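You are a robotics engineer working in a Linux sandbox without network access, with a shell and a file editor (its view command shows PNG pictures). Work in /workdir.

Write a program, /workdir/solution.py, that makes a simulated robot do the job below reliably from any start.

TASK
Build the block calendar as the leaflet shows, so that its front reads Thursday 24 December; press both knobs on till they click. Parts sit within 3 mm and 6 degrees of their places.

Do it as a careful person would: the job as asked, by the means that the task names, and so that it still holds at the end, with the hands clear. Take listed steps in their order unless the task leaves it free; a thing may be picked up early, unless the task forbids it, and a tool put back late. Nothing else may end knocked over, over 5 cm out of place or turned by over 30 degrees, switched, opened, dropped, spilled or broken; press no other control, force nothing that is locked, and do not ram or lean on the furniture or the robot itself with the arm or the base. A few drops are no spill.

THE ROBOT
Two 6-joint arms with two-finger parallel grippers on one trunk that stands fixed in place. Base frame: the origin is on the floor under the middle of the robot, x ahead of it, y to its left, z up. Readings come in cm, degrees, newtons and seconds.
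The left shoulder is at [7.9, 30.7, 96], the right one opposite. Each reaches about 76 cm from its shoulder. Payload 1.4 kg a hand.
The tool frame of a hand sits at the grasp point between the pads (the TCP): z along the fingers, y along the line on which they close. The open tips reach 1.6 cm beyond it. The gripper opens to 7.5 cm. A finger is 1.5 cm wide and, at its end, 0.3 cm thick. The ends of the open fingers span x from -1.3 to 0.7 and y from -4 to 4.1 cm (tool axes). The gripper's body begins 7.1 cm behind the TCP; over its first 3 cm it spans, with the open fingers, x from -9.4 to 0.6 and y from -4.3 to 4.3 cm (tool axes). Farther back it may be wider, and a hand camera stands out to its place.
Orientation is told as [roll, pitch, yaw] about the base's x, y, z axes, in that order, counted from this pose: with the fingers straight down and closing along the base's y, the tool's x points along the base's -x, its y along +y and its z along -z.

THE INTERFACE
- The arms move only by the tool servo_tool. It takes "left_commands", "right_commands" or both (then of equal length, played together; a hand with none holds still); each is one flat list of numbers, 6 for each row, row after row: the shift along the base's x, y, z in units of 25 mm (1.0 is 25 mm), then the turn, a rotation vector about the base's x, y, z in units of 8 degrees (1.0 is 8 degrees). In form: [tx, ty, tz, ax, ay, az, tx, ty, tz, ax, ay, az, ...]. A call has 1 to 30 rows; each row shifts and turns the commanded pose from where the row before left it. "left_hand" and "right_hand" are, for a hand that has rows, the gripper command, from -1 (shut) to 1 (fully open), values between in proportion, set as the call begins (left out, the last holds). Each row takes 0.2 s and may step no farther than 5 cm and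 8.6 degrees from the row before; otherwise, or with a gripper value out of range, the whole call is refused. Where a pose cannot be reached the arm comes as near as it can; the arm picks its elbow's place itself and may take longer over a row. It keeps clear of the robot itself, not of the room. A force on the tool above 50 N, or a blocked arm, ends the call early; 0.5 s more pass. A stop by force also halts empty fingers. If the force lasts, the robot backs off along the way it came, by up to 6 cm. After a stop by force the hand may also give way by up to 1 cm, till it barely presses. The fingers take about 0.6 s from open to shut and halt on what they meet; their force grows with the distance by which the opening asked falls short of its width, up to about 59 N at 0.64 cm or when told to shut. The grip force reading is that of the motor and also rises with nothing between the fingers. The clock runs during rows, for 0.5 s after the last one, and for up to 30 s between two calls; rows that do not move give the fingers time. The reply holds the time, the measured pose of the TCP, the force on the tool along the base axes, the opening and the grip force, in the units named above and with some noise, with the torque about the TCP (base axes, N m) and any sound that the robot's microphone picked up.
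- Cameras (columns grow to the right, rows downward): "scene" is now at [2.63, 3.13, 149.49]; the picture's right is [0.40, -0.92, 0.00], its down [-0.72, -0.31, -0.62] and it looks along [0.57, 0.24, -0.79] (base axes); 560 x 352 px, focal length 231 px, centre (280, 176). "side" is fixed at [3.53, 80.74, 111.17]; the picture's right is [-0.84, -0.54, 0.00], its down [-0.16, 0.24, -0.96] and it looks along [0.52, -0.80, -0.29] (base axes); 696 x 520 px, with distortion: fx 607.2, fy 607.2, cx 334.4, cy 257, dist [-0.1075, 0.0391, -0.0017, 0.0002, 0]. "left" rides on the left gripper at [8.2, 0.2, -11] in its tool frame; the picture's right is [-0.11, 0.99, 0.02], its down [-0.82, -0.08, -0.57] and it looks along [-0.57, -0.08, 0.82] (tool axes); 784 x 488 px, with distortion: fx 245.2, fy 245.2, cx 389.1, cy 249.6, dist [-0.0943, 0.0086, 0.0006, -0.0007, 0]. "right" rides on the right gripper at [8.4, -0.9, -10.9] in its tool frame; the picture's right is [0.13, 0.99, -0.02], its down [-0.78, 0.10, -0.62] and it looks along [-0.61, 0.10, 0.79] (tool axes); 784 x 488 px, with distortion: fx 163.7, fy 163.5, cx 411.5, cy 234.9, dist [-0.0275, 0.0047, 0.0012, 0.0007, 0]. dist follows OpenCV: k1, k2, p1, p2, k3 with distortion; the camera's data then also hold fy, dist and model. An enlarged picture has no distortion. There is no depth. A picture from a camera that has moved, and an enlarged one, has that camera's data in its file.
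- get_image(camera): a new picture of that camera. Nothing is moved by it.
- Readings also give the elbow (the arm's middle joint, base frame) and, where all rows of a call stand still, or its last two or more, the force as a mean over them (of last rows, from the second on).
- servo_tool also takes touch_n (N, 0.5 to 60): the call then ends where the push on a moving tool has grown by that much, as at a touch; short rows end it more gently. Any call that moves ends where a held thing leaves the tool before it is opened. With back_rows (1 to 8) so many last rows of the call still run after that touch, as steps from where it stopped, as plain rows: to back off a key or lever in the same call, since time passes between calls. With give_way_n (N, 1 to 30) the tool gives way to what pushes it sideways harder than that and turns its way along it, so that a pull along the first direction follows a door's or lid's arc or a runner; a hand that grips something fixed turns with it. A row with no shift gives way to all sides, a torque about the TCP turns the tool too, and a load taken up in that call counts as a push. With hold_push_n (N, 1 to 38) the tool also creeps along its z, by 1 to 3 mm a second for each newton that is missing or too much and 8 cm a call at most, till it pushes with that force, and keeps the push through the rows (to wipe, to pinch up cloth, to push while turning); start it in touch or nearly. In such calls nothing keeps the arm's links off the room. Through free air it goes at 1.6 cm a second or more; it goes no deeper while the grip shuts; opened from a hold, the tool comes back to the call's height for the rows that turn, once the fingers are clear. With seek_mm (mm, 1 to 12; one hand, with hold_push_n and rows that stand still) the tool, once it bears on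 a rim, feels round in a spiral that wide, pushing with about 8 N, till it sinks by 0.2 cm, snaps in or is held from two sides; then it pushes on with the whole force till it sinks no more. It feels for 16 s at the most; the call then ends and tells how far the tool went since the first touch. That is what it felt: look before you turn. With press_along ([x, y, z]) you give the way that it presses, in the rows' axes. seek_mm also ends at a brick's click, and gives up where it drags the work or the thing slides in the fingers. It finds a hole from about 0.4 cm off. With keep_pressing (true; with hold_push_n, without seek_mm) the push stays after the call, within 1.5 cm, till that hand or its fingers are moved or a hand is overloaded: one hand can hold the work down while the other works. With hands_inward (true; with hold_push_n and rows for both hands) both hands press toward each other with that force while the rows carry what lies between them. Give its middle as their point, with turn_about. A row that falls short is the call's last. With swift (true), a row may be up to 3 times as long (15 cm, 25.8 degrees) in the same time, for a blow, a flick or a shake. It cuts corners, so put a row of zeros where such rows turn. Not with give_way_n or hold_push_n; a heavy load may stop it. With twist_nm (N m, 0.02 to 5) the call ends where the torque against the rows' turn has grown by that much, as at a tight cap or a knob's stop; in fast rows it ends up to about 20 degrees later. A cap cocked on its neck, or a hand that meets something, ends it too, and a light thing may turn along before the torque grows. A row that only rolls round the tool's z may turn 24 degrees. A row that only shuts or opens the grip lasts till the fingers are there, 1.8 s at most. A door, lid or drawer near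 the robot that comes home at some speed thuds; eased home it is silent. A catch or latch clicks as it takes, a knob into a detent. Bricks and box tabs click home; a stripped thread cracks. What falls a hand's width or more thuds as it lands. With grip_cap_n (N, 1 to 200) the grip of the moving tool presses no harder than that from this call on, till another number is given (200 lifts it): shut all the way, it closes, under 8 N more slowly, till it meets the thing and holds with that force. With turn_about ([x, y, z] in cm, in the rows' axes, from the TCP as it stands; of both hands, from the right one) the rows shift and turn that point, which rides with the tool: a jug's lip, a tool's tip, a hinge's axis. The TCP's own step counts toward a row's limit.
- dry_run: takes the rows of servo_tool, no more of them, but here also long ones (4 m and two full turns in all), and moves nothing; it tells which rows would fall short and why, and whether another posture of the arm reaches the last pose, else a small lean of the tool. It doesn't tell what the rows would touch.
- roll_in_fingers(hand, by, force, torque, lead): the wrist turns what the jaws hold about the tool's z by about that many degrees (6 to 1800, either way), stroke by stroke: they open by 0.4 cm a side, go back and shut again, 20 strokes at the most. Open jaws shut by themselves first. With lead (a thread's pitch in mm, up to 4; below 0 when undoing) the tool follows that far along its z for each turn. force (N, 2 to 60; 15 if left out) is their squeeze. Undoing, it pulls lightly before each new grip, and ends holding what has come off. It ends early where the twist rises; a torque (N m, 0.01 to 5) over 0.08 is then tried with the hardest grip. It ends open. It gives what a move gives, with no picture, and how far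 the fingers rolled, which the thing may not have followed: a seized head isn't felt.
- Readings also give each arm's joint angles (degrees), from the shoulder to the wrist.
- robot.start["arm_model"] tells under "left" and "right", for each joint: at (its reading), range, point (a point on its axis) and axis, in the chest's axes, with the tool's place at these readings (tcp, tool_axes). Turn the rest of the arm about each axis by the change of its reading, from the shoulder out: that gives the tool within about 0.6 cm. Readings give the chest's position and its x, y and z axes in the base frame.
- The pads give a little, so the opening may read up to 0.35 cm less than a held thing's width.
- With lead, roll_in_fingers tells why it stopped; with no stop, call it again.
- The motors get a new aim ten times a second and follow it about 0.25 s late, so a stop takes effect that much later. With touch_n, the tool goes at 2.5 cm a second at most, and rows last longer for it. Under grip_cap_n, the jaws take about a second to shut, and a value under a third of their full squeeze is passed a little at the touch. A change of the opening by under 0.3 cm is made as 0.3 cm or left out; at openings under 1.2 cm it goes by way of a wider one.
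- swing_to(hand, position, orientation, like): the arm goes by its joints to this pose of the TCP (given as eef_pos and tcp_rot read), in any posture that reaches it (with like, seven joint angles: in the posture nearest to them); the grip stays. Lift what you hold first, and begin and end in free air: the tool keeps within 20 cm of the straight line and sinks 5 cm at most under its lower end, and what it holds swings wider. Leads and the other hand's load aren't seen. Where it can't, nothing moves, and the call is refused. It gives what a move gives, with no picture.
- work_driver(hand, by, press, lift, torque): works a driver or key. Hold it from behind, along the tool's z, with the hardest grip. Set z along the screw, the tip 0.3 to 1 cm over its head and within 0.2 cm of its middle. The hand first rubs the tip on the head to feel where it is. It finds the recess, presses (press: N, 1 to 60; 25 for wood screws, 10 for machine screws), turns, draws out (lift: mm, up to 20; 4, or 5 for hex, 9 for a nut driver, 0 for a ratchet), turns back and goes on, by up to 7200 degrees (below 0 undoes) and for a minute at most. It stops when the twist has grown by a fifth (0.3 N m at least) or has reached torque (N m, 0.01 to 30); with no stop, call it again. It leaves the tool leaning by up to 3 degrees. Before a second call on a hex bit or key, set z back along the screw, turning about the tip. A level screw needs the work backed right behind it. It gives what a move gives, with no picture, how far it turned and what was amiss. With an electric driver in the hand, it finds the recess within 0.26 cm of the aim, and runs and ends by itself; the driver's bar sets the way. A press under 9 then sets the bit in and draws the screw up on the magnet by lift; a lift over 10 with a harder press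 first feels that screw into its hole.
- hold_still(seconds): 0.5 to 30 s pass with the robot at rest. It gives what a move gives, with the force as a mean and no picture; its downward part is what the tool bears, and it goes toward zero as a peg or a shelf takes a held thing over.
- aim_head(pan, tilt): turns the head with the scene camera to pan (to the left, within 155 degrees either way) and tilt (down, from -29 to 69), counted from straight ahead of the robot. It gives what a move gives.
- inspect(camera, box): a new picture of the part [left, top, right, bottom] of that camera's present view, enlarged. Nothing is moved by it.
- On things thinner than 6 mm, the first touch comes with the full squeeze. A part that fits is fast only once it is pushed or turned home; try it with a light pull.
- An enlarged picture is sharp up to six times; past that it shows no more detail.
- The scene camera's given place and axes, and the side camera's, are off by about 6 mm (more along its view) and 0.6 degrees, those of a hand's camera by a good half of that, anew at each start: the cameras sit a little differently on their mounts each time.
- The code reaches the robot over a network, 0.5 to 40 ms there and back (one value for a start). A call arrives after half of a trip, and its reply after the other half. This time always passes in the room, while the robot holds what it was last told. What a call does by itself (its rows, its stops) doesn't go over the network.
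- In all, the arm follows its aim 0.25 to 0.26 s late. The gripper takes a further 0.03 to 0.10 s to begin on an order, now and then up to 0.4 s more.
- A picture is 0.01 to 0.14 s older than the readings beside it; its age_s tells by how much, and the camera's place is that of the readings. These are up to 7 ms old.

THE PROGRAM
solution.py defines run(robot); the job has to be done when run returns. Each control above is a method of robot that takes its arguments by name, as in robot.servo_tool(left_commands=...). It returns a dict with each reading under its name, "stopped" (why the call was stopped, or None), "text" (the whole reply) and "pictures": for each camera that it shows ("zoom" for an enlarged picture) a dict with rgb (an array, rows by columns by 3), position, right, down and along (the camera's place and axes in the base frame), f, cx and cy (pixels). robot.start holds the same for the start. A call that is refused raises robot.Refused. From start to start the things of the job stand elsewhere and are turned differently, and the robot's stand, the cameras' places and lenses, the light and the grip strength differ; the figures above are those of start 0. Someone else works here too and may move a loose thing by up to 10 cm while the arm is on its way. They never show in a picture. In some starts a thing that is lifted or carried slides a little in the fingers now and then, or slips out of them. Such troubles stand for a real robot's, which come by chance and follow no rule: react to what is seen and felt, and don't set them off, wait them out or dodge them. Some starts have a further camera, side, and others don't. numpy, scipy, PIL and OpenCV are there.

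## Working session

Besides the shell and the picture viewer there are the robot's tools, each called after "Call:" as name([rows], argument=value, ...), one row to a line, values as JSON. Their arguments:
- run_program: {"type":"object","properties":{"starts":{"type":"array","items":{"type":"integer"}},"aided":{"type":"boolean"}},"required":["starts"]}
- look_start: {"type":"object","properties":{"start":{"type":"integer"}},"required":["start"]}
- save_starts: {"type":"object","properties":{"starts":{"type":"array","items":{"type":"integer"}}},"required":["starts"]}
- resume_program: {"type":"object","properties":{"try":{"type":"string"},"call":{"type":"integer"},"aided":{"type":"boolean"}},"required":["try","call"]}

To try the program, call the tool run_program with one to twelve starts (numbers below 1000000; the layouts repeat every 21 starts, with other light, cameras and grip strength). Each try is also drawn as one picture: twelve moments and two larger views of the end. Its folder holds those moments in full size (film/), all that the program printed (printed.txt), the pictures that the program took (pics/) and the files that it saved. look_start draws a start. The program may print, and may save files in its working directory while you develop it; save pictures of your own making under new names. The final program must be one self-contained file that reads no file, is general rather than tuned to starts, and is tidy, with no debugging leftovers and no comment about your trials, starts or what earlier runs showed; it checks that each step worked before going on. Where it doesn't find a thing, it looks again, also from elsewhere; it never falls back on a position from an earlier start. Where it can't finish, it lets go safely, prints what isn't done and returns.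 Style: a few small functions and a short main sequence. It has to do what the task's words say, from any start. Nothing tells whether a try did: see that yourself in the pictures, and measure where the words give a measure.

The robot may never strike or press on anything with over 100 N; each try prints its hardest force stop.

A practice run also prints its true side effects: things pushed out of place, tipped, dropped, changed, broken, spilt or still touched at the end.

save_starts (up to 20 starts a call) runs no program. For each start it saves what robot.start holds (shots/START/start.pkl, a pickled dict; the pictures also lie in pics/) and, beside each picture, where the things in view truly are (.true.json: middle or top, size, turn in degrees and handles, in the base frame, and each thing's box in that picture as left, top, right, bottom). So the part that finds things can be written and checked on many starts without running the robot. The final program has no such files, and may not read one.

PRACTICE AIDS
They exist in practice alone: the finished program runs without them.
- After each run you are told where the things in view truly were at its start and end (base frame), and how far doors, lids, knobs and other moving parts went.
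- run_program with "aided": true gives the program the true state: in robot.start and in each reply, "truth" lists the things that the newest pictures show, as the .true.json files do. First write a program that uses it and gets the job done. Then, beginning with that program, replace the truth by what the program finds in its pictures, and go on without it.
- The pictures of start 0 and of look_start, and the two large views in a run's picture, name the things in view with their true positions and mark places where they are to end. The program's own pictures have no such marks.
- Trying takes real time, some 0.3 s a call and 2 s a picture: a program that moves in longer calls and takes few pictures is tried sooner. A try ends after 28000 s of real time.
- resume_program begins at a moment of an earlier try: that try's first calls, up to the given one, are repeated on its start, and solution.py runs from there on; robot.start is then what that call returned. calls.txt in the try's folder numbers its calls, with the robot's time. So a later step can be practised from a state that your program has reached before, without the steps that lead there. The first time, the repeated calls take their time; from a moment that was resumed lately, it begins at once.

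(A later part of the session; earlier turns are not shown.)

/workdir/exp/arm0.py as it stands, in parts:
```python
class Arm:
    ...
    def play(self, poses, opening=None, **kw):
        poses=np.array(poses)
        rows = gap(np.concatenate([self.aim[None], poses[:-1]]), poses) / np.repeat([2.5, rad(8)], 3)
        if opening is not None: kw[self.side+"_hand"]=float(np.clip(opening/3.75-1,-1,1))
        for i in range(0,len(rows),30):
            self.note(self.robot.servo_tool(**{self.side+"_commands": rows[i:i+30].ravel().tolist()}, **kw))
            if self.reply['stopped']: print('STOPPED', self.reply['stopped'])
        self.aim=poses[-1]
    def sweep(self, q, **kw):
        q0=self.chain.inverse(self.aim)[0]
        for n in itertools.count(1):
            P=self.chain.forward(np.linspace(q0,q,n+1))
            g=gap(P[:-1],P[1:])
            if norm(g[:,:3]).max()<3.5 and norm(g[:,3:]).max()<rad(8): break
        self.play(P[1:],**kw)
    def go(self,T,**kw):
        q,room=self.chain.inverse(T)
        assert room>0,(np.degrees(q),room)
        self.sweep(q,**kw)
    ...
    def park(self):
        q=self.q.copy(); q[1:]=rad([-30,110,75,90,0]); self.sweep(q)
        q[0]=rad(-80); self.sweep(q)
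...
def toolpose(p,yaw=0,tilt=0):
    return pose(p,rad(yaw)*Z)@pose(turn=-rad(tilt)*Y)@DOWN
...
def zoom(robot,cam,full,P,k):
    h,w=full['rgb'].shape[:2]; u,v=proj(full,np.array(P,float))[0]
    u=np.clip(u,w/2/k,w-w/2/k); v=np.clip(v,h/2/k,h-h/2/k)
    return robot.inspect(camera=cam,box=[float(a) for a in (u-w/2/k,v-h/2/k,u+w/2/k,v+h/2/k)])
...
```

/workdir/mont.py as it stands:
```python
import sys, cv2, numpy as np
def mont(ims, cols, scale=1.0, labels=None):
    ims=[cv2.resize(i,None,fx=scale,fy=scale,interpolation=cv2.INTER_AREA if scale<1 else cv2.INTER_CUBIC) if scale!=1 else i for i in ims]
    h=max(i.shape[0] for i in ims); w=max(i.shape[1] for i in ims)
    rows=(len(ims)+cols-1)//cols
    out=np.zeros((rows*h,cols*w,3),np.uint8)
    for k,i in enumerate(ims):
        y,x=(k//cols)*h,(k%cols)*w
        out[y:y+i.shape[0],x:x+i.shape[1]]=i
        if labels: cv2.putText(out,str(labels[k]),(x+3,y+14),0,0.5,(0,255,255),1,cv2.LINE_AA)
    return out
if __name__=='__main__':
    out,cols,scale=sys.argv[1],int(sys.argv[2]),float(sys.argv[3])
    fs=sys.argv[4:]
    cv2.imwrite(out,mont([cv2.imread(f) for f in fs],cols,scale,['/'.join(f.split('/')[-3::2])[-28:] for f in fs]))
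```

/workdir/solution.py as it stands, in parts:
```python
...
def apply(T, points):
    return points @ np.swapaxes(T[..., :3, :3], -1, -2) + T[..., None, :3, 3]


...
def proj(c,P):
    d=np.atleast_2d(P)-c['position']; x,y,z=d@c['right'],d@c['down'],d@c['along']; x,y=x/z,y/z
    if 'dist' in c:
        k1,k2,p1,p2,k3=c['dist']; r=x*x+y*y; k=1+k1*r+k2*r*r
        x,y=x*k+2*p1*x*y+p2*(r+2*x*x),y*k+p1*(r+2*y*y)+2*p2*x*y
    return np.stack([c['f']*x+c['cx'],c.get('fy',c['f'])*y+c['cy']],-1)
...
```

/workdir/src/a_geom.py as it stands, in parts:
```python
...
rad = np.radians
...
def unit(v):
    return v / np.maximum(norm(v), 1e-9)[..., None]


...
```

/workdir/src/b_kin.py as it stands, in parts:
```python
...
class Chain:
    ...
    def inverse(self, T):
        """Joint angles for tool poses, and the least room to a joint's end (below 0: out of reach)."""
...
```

View /workdir/tmp/a.png

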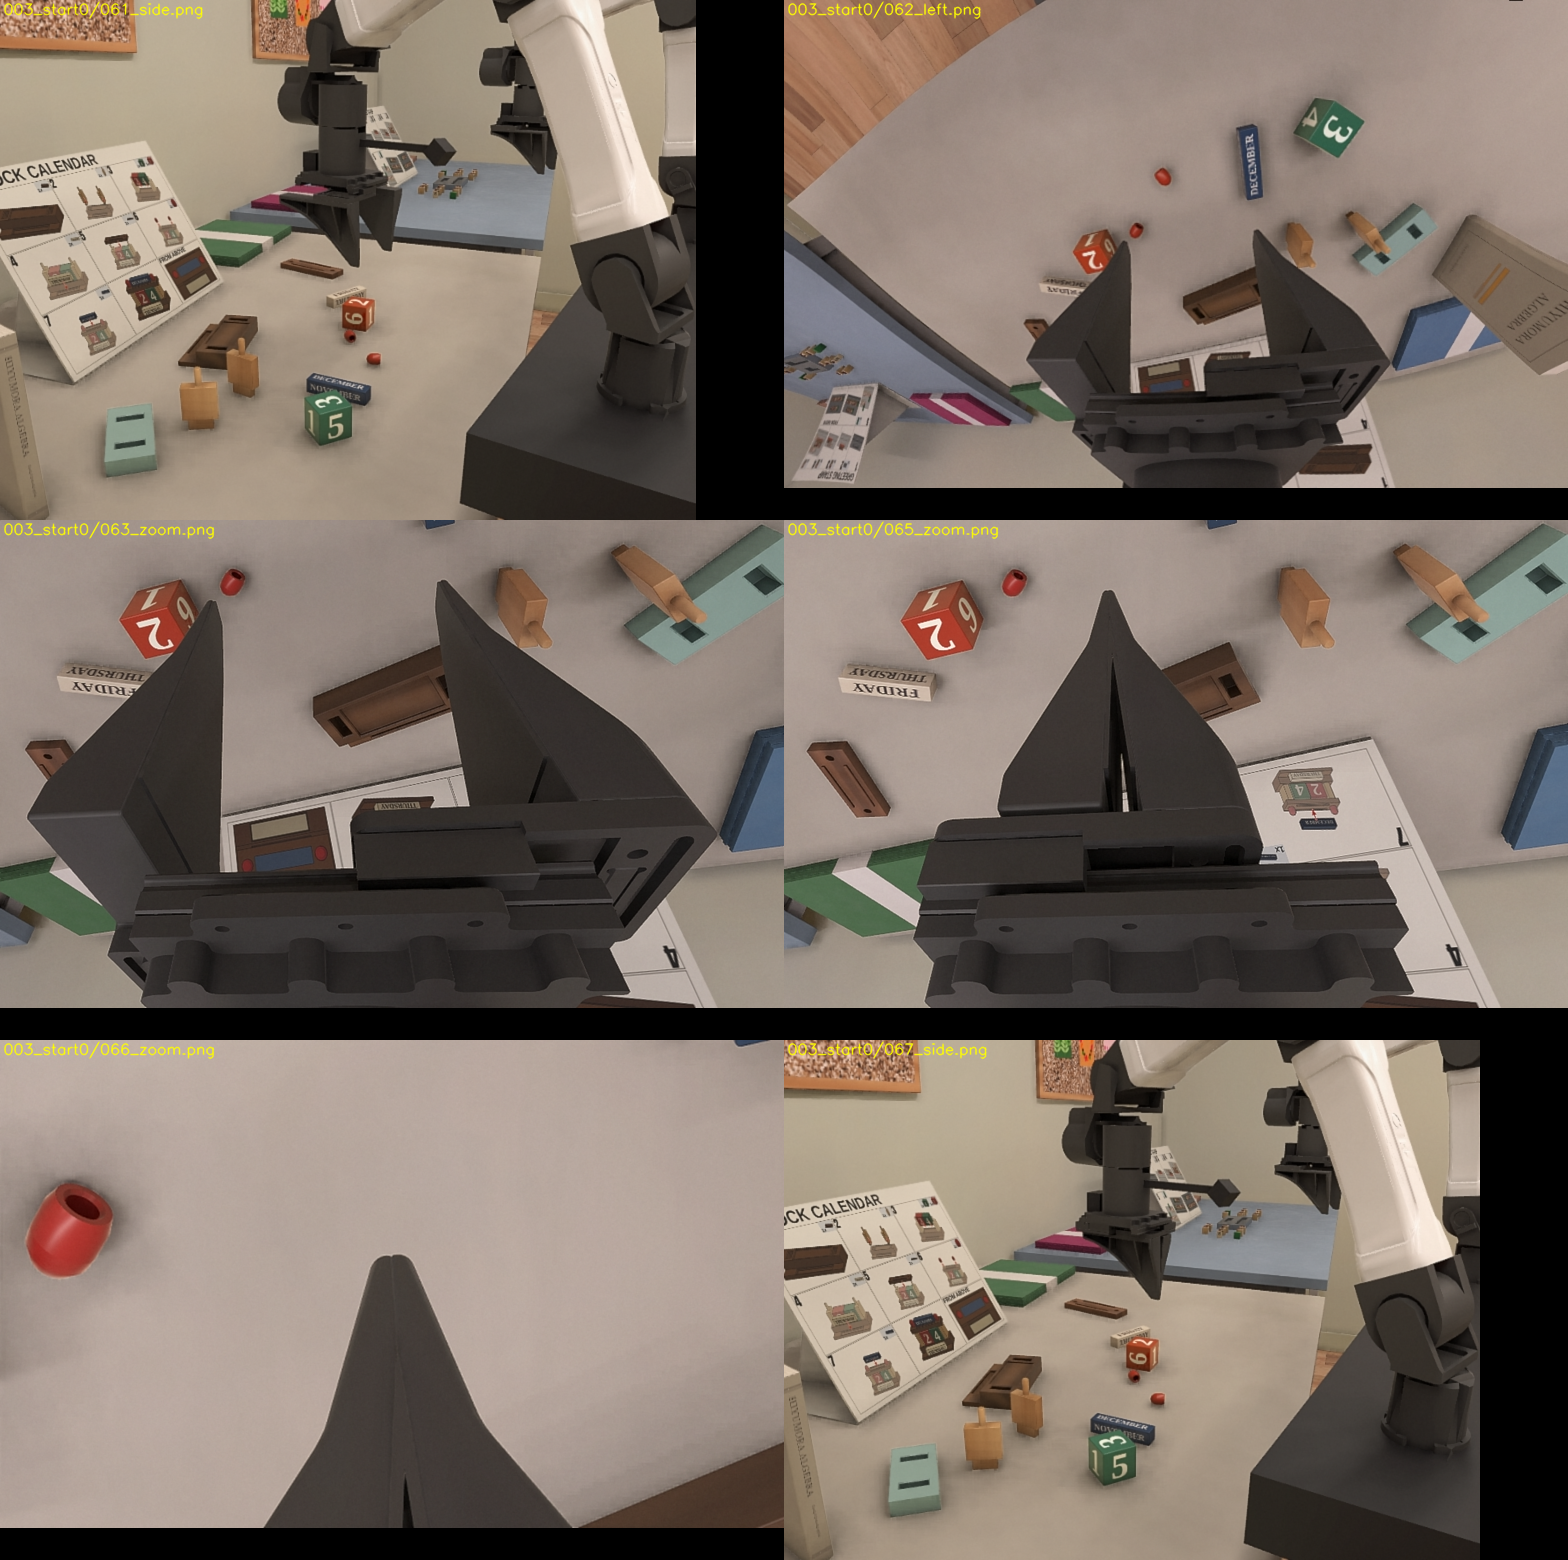

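```bash
cd /workdir; rm tmp/*.png; python3 mont.py tmp/a.png 3 0.9 runs/006_*/pics/007_scene.png runs/006_start3/pics/0{08,10,12,09,11,13}_zoom.png
```

```text
(no output)
```

View /workdir/tmp/a.png

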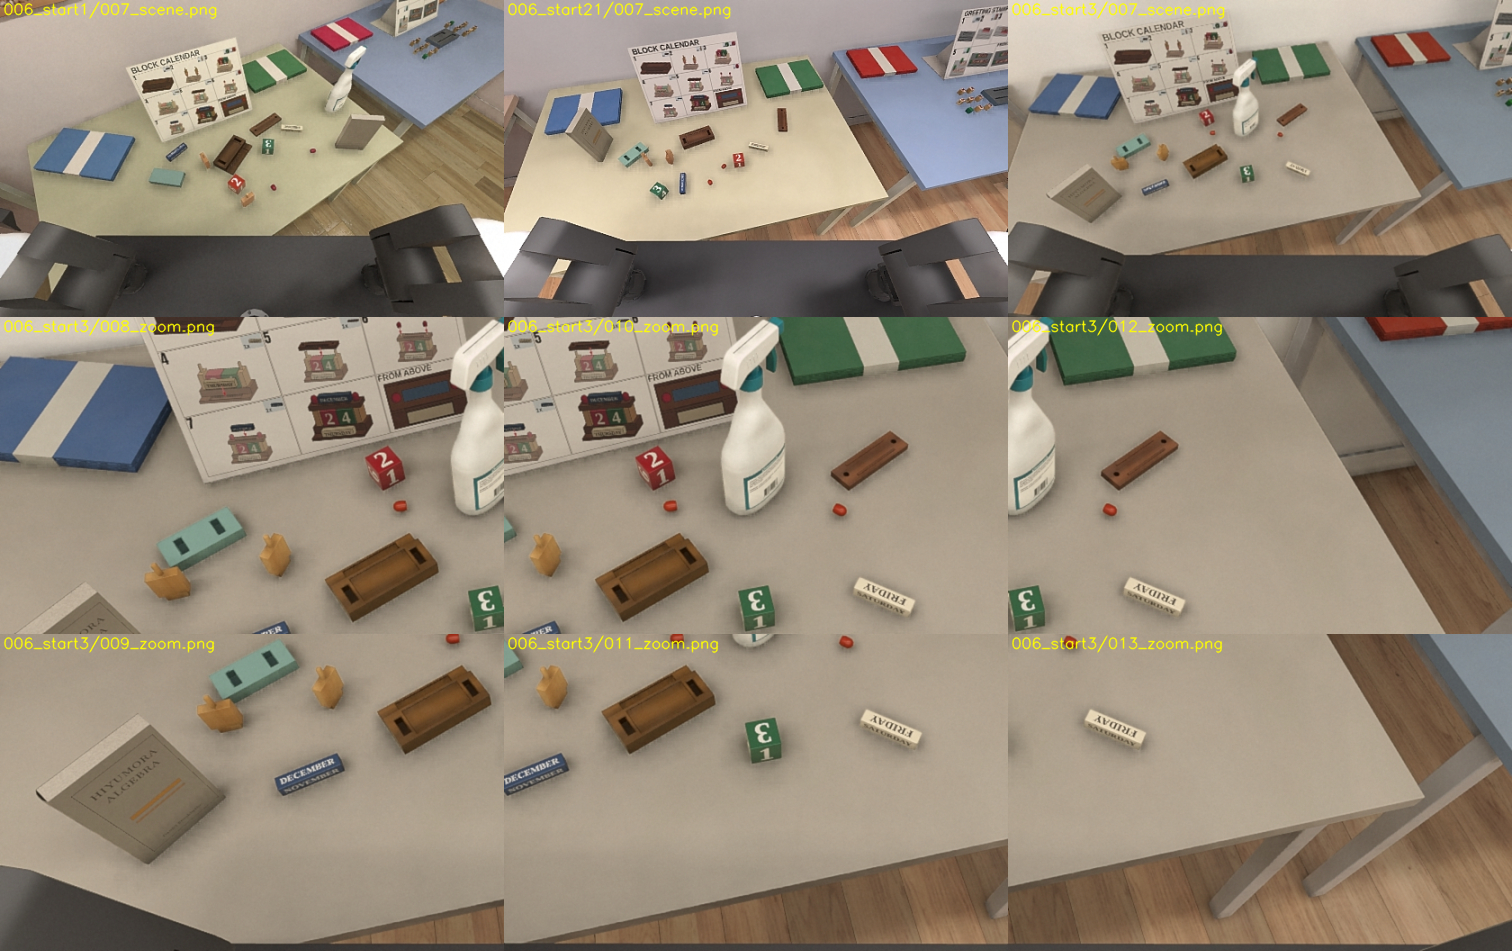

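```bash
cd /workdir; cat > exp/close0.py <<'E'
def run(robot):
    rng=np.random.default_rng(0)
    arms=[Arm(robot,s) for s in('left','right')]
    for a in arms: a.park()
    r=robot.aim_head(pan=0,tilt=58)
    r=robot.get_image(camera='scene'); full=r['pictures']['scene']
    out={'start':{k:v for k,v in robot.start.items() if k!='pictures'},'full':full,'truth':r['truth'],'tiles':[],'close':[],'hand':[],'finger':[],'tips':[]}
    parts=[t for t in r['truth'] if t['name'].split()[-1] in('plinth','cube','bar','post','rail','knob')]
    for y in (40,5,-30):
        for x in (66,36):
            out['tiles'].append(zoom(robot,'scene',full,[x,y,74],720/full['f'])['pictures']['zoom'])
    for t in parts: out['close'].append((t,zoom(robot,'scene',full,t['centre'],6)['pictures']['zoom']))
    for a in arms:
        for w in (7.5,4,0):
            a.play([a.aim]*4,opening=w)
            r=robot.get_image(camera=a.side); f=r['pictures'][a.side]
            z=zoom(robot,a.side,f,a.read[:3,3]-1.5*a.read[:3,2],700/f['f'])['pictures']['zoom']
            out['tips'].append(dict(side=a.side,read=a.read,width=a.width,full=f,zoom=z))
        a.play([a.aim]*4,opening=7.5)
        q=a.q.copy(); q[0]=0; a.sweep(q)
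        for t in parts:
            n=0
            for k in range(200):
                T=toolpose([0,0,0],rng.uniform(-150,150),rng.choice([-35,0,0,0,25,50]))
                d=rng.uniform(8,13)
                T[:3,3]=np.array(t['centre'])-T[:3,:3]@(np.array([0,0,1.6])+d*unit(np.array([-.35,0,1])))
                if T[2,3]<83.5 or a.chain.inverse(T)[1]<.05: continue
                U=a.aim.copy()
                a.go(T); a.play([a.aim]*2)
                r=robot.get_image(camera=a.side); f=r['pictures'][a.side]
                k=min(6,488/f['f']*(d+14)/(max(t['size'])+6))
                z=zoom(robot,a.side,f,t['centre'],k)['pictures']['zoom']
                out['hand'].append(dict(side=a.side,t=t,read=a.read,aim=a.aim,q=a.q,full=f,zoom=z,force=a.force))
                n+=1
                if n>=(5 if 'plinth' in t['name'] else 2): break
        if a.side=='left':
            a.sweep(rad([0,-10,100,60,90,0]))
            p=np.array([50,15,105.]); v=unit(p-full['position']); z=unit(np.cross(v,Z)); z=unit(z+0.8*np.cross(z,v))
            for R in (np.stack([np.cross(v,z),v,z],1),np.stack([-np.cross(v,z),-v,z],1),np.stack([v,np.cross(z,v),z],1)):
                T=np.eye(4); T[:3,:3]=R; T[:3,3]=p
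                print(np.degrees(a.chain.inverse(T)[0]))
                if a.chain.inverse(T)[1]<.02: continue
                a.go(T); a.play([a.aim]*2)
                for k,back in((2,12),(6,2.5)):
                    out['finger'].append(dict(read=a.read,zoom=zoom(robot,'scene',full,p-back*z-back/3*R[:,0],k)['pictures']['zoom']))
        a.park()
    pickle.dump(out,open('survey.pkl','wb'))
E
cat src/a_geom.py src/b_kin.py exp/arm0.py exp/close0.py > solution.py
```

```text
(no output)
```

Call:
run_program(starts=[6,18], aided=true)

```text
start 6: the program ran to its end; ended at 173 s after 193 calls; force stops 0; side effects: none; picture: runs/007_start6/film.png
truly, at the start (base frame, cm): calendar plinth middle [40.8, 22.6, 74.7], turned -70.0 degrees; red number cube middle [48.4, -22.5, 75.4], turned -114.0 degrees; green number cube middle [45.4, 6.6, 75.4], turned 39.0 degrees; weekday bar middle [49.0, -32.1, 74.4], turned -109.0 degrees; month bar middle [67.1, 13.0, 74.4], turned -85.0 degrees; side post middle [63.7, 23.2, 77.2], turned 161.0 degrees; side post middle [61.3, -12.1, 77.2], turned -41.0 degrees; top rail middle [37.0, -16.3, 74.2], turned 45.0 degrees; red knob middle [51.9, -12.2, 74.3], turned -116.0 degrees; red knob middle [38.3, -2.4, 74.3], turned 87.0 degrees; post holder middle [59.9, 6.6, 74.4], turned -84.0 degrees
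truly, at the end (base frame, cm): calendar plinth middle [40.8, 22.6, 74.7], turned -70.0 degrees; red number cube middle [48.4, -22.5, 75.4], turned -114.0 degrees; green number cube middle [45.4, 6.6, 75.4], turned 39.0 degrees; weekday bar middle [49.0, -32.1, 74.4], turned -109.0 degrees; month bar middle [67.1, 13.0, 74.4], turned -85.0 degrees; side post middle [63.7, 23.2, 77.2], turned 161.0 degrees; side post middle [61.3, -12.1, 77.2], turned -41.0 degrees; top rail middle [37.0, -16.3, 74.2], turned 45.0 degrees; red knob middle [51.9, -12.2, 74.3], turned -116.0 degrees; red knob middle [38.3, -2.4, 74.3], turned 87.0 degrees
[   2.28   34.74  130.95 -111.39   53.52   71.51]
[  13.96   43.81  134.72 -120.24   63.25 -116.09]
[  10.6    28.48  141.64 -112.79   60.41  -24.06]

start 18: the program ran to its end; ended at 176 s after 197 calls; force stops 0; side effects: none; picture: runs/007_start18/film.png
truly, at the start (base frame, cm): calendar plinth middle [47.1, 7.9, 75.0], turned -106.0 degrees; red number cube middle [51.3, 44.0, 75.8], turned -122.0 degrees; green number cube middle [49.5, -8.2, 75.8], turned -157.0 degrees; weekday bar middle [43.2, -18.9, 74.7], turned 109.0 degrees; month bar middle [43.5, 29.2, 74.7], turned 94.0 degrees; side post middle [35.5, 28.1, 77.6], turned -19.0 degrees; side post middle [44.8, 21.9, 77.6], turned -97.0 degrees; top rail middle [58.3, -19.1, 74.4], turned 99.0 degrees; red knob middle [49.8, 23.3, 74.6], turned 148.0 degrees; red knob middle [34.2, 7.8, 74.6], turned -73.0 degrees; post holder middle [55.9, 29.6, 74.7], turned -114.0 degrees
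truly, at the end (base frame, cm): calendar plinth middle [47.1, 7.9, 75.0], turned -106.0 degrees; red number cube middle [51.3, 44.0, 75.8], turned -122.0 degrees; green number cube middle [48.1, -16.6, 75.8], turned -160.0 degrees; weekday bar middle [43.2, -18.9, 74.7], turned 109.0 degrees; month bar middle [43.5, 29.2, 74.7], turned 94.0 degrees; side post middle [35.5, 28.1, 77.6], turned -19.0 degrees; side post middle [44.8, 21.9, 77.6], turned -97.0 degrees; top rail middle [58.3, -19.1, 74.4], turned 99.0 degrees; red knob middle [49.8, 23.3, 74.6], turned 148.0 degrees; red knob middle [34.2, 7.8, 74.6], turned -73.0 degrees
[   2.27   34.63  130.99 -111.32   53.51   71.52]
[  13.93   43.71  134.75 -120.17   63.23 -116.08]
[  10.59   28.39  141.66 -112.71   60.4   -24.06]
```

```bash
cd /workdir; python3 - <<'E'
exec(open('/workdir/solution.py').read())
from mont import mont
d=pickle.load(open('runs/007_start6/survey.pkl','rb'))
ims=[]
for f in d['finger']:
    im=f['zoom']['rgb'][...,::-1].copy(); im=(255*(im/255)**.6).astype(np.uint8)
    for ax,col in zip(np.eye(3),[(0,0,255),(0,255,0),(255,0,0)]):
        for k in range(-10,11):
            u=proj(f['zoom'],apply(f['read'],(k*ax)[None]))[0]; cv2.circle(im,tuple(int(round(a)) for a in u),2 if k%5==0 else 1,col,-1)
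    ims.append(im)
cv2.imwrite('tmp/a.png',mont(ims,2,1.3))
for s in (6,18):
  d=pickle.load(open(f'runs/007_start{s}/survey.pkl','rb'))
  print([(i,h['t']['name'][-6:]) for i,h in enumerate(d['hand'])])
cv2.imwrite('tmp/b.png',mont([(255*(h['zoom']['rgb'][...,::-1]/255)**.7).astype(np.uint8) for h in d['hand'] if 'plinth' in h['t']['name']][:6],2,1))
E
```

```text
Traceback (most recent call last):
  File "<stdin>", line 11, in <module>
  File "/workdir/mont.py", line 4, in mont
    h=max(i.shape[0] for i in ims); w=max(i.shape[1] for i in ims)
ValueError: max() iterable argument is empty
```

View /workdir/tmp/a.png

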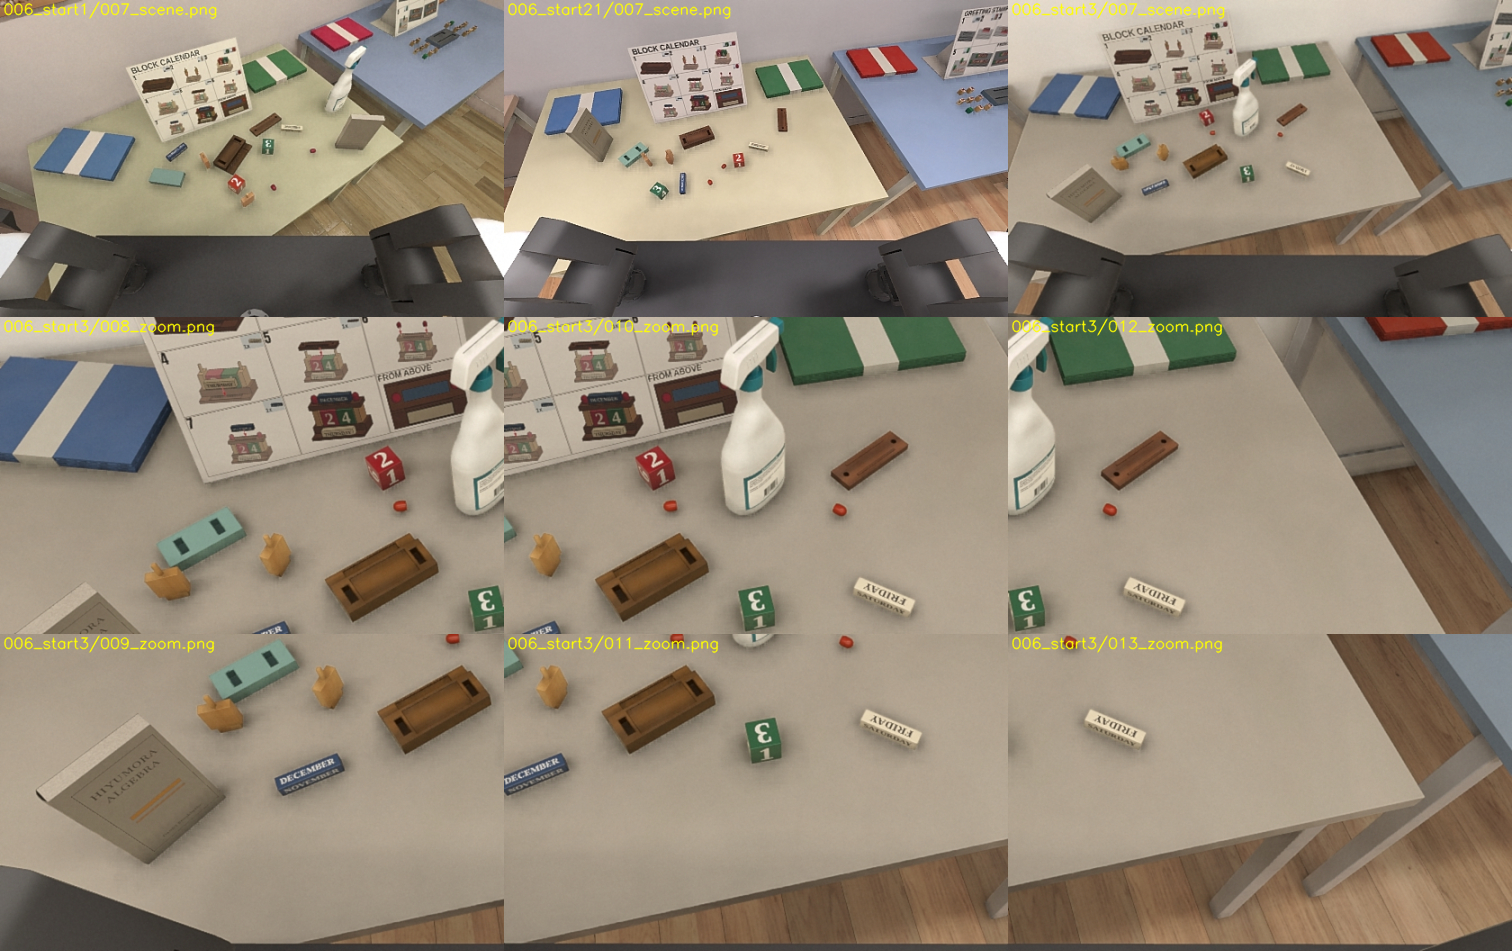

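View /workdir/tmp/b.png

```text
The path /workdir/tmp/b.png does not exist. Please provide a valid path.
```

```bash
cd /workdir; rm -f tmp/*.png; python3 - <<'E'
exec(open('/workdir/solution.py').read())
from mont import mont
H=[]
for s in (6,18):
  d=pickle.load(open(f'runs/007_start{s}/survey.pkl','rb'))
  print([(i,h['t']['name'][-4:]) for i,h in enumerate(d['hand'])]); H+=d['hand']
g=lambda h:(255*(h['zoom']['rgb'][...,::-1]/255)**.7).astype(np.uint8)
cv2.imwrite('tmp/b.png',mont([g(h) for h in H if 'plinth' in h['t']['name']][8:14],2,1))
ims=[]
for n in('post','knob','rail','month','week','cube'):
    ims+=[g(h)[44:444,192:592] for h in H if n in h['t']['name']][1::3][:3 if n in('post','knob','rail') else 1]
cv2.imwrite('tmp/a.png',mont(ims,4,1))
E
```

```text
[(0, 'inth'), (1, 'inth'), (2, 'inth'), (3, 'inth'), (4, 'inth'), (5, 'cube'), (6, 'cube'), (7, ' bar'), (8, ' bar'), (9, 'post'), (10, 'post'), (11, 'rail'), (12, 'rail'), (13, 'knob'), (14, 'knob'), (15, 'knob'), (16, 'knob'), (17, 'inth'), (18, 'inth'), (19, 'inth'), (20, 'inth'), (21, 'inth'), (22, 'cube'), (23, 'cube'), (24, 'cube'), (25, 'cube'), (26, ' bar'), (27, ' bar'), (28, 'post'), (29, 'post'), (30, 'rail'), (31, 'rail'), (32, 'knob'), (33, 'knob'), (34, 'knob'), (35, 'knob')]
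[(0, 'inth'), (1, 'inth'), (2, 'inth'), (3, 'inth'), (4, 'inth'), (5, 'cube'), (6, 'cube'), (7, 'cube'), (8, 'cube'), (9, ' bar'), (10, ' bar'), (11, ' bar'), (12, ' bar'), (13, 'post'), (14, 'post'), (15, 'post'), (16, 'post'), (17, 'knob'), (18, 'knob'), (19, 'knob'), (20, 'knob'), (21, 'inth'), (22, 'inth'), (23, 'inth'), (24, 'inth'), (25, 'inth'), (26, 'cube'), (27, 'cube'), (28, ' bar'), (29, ' bar'), (30, 'post'), (31, 'post'), (32, 'post'), (33, 'rail'), (34, 'rail'), (35, 'knob'), (36, 'knob')]
```

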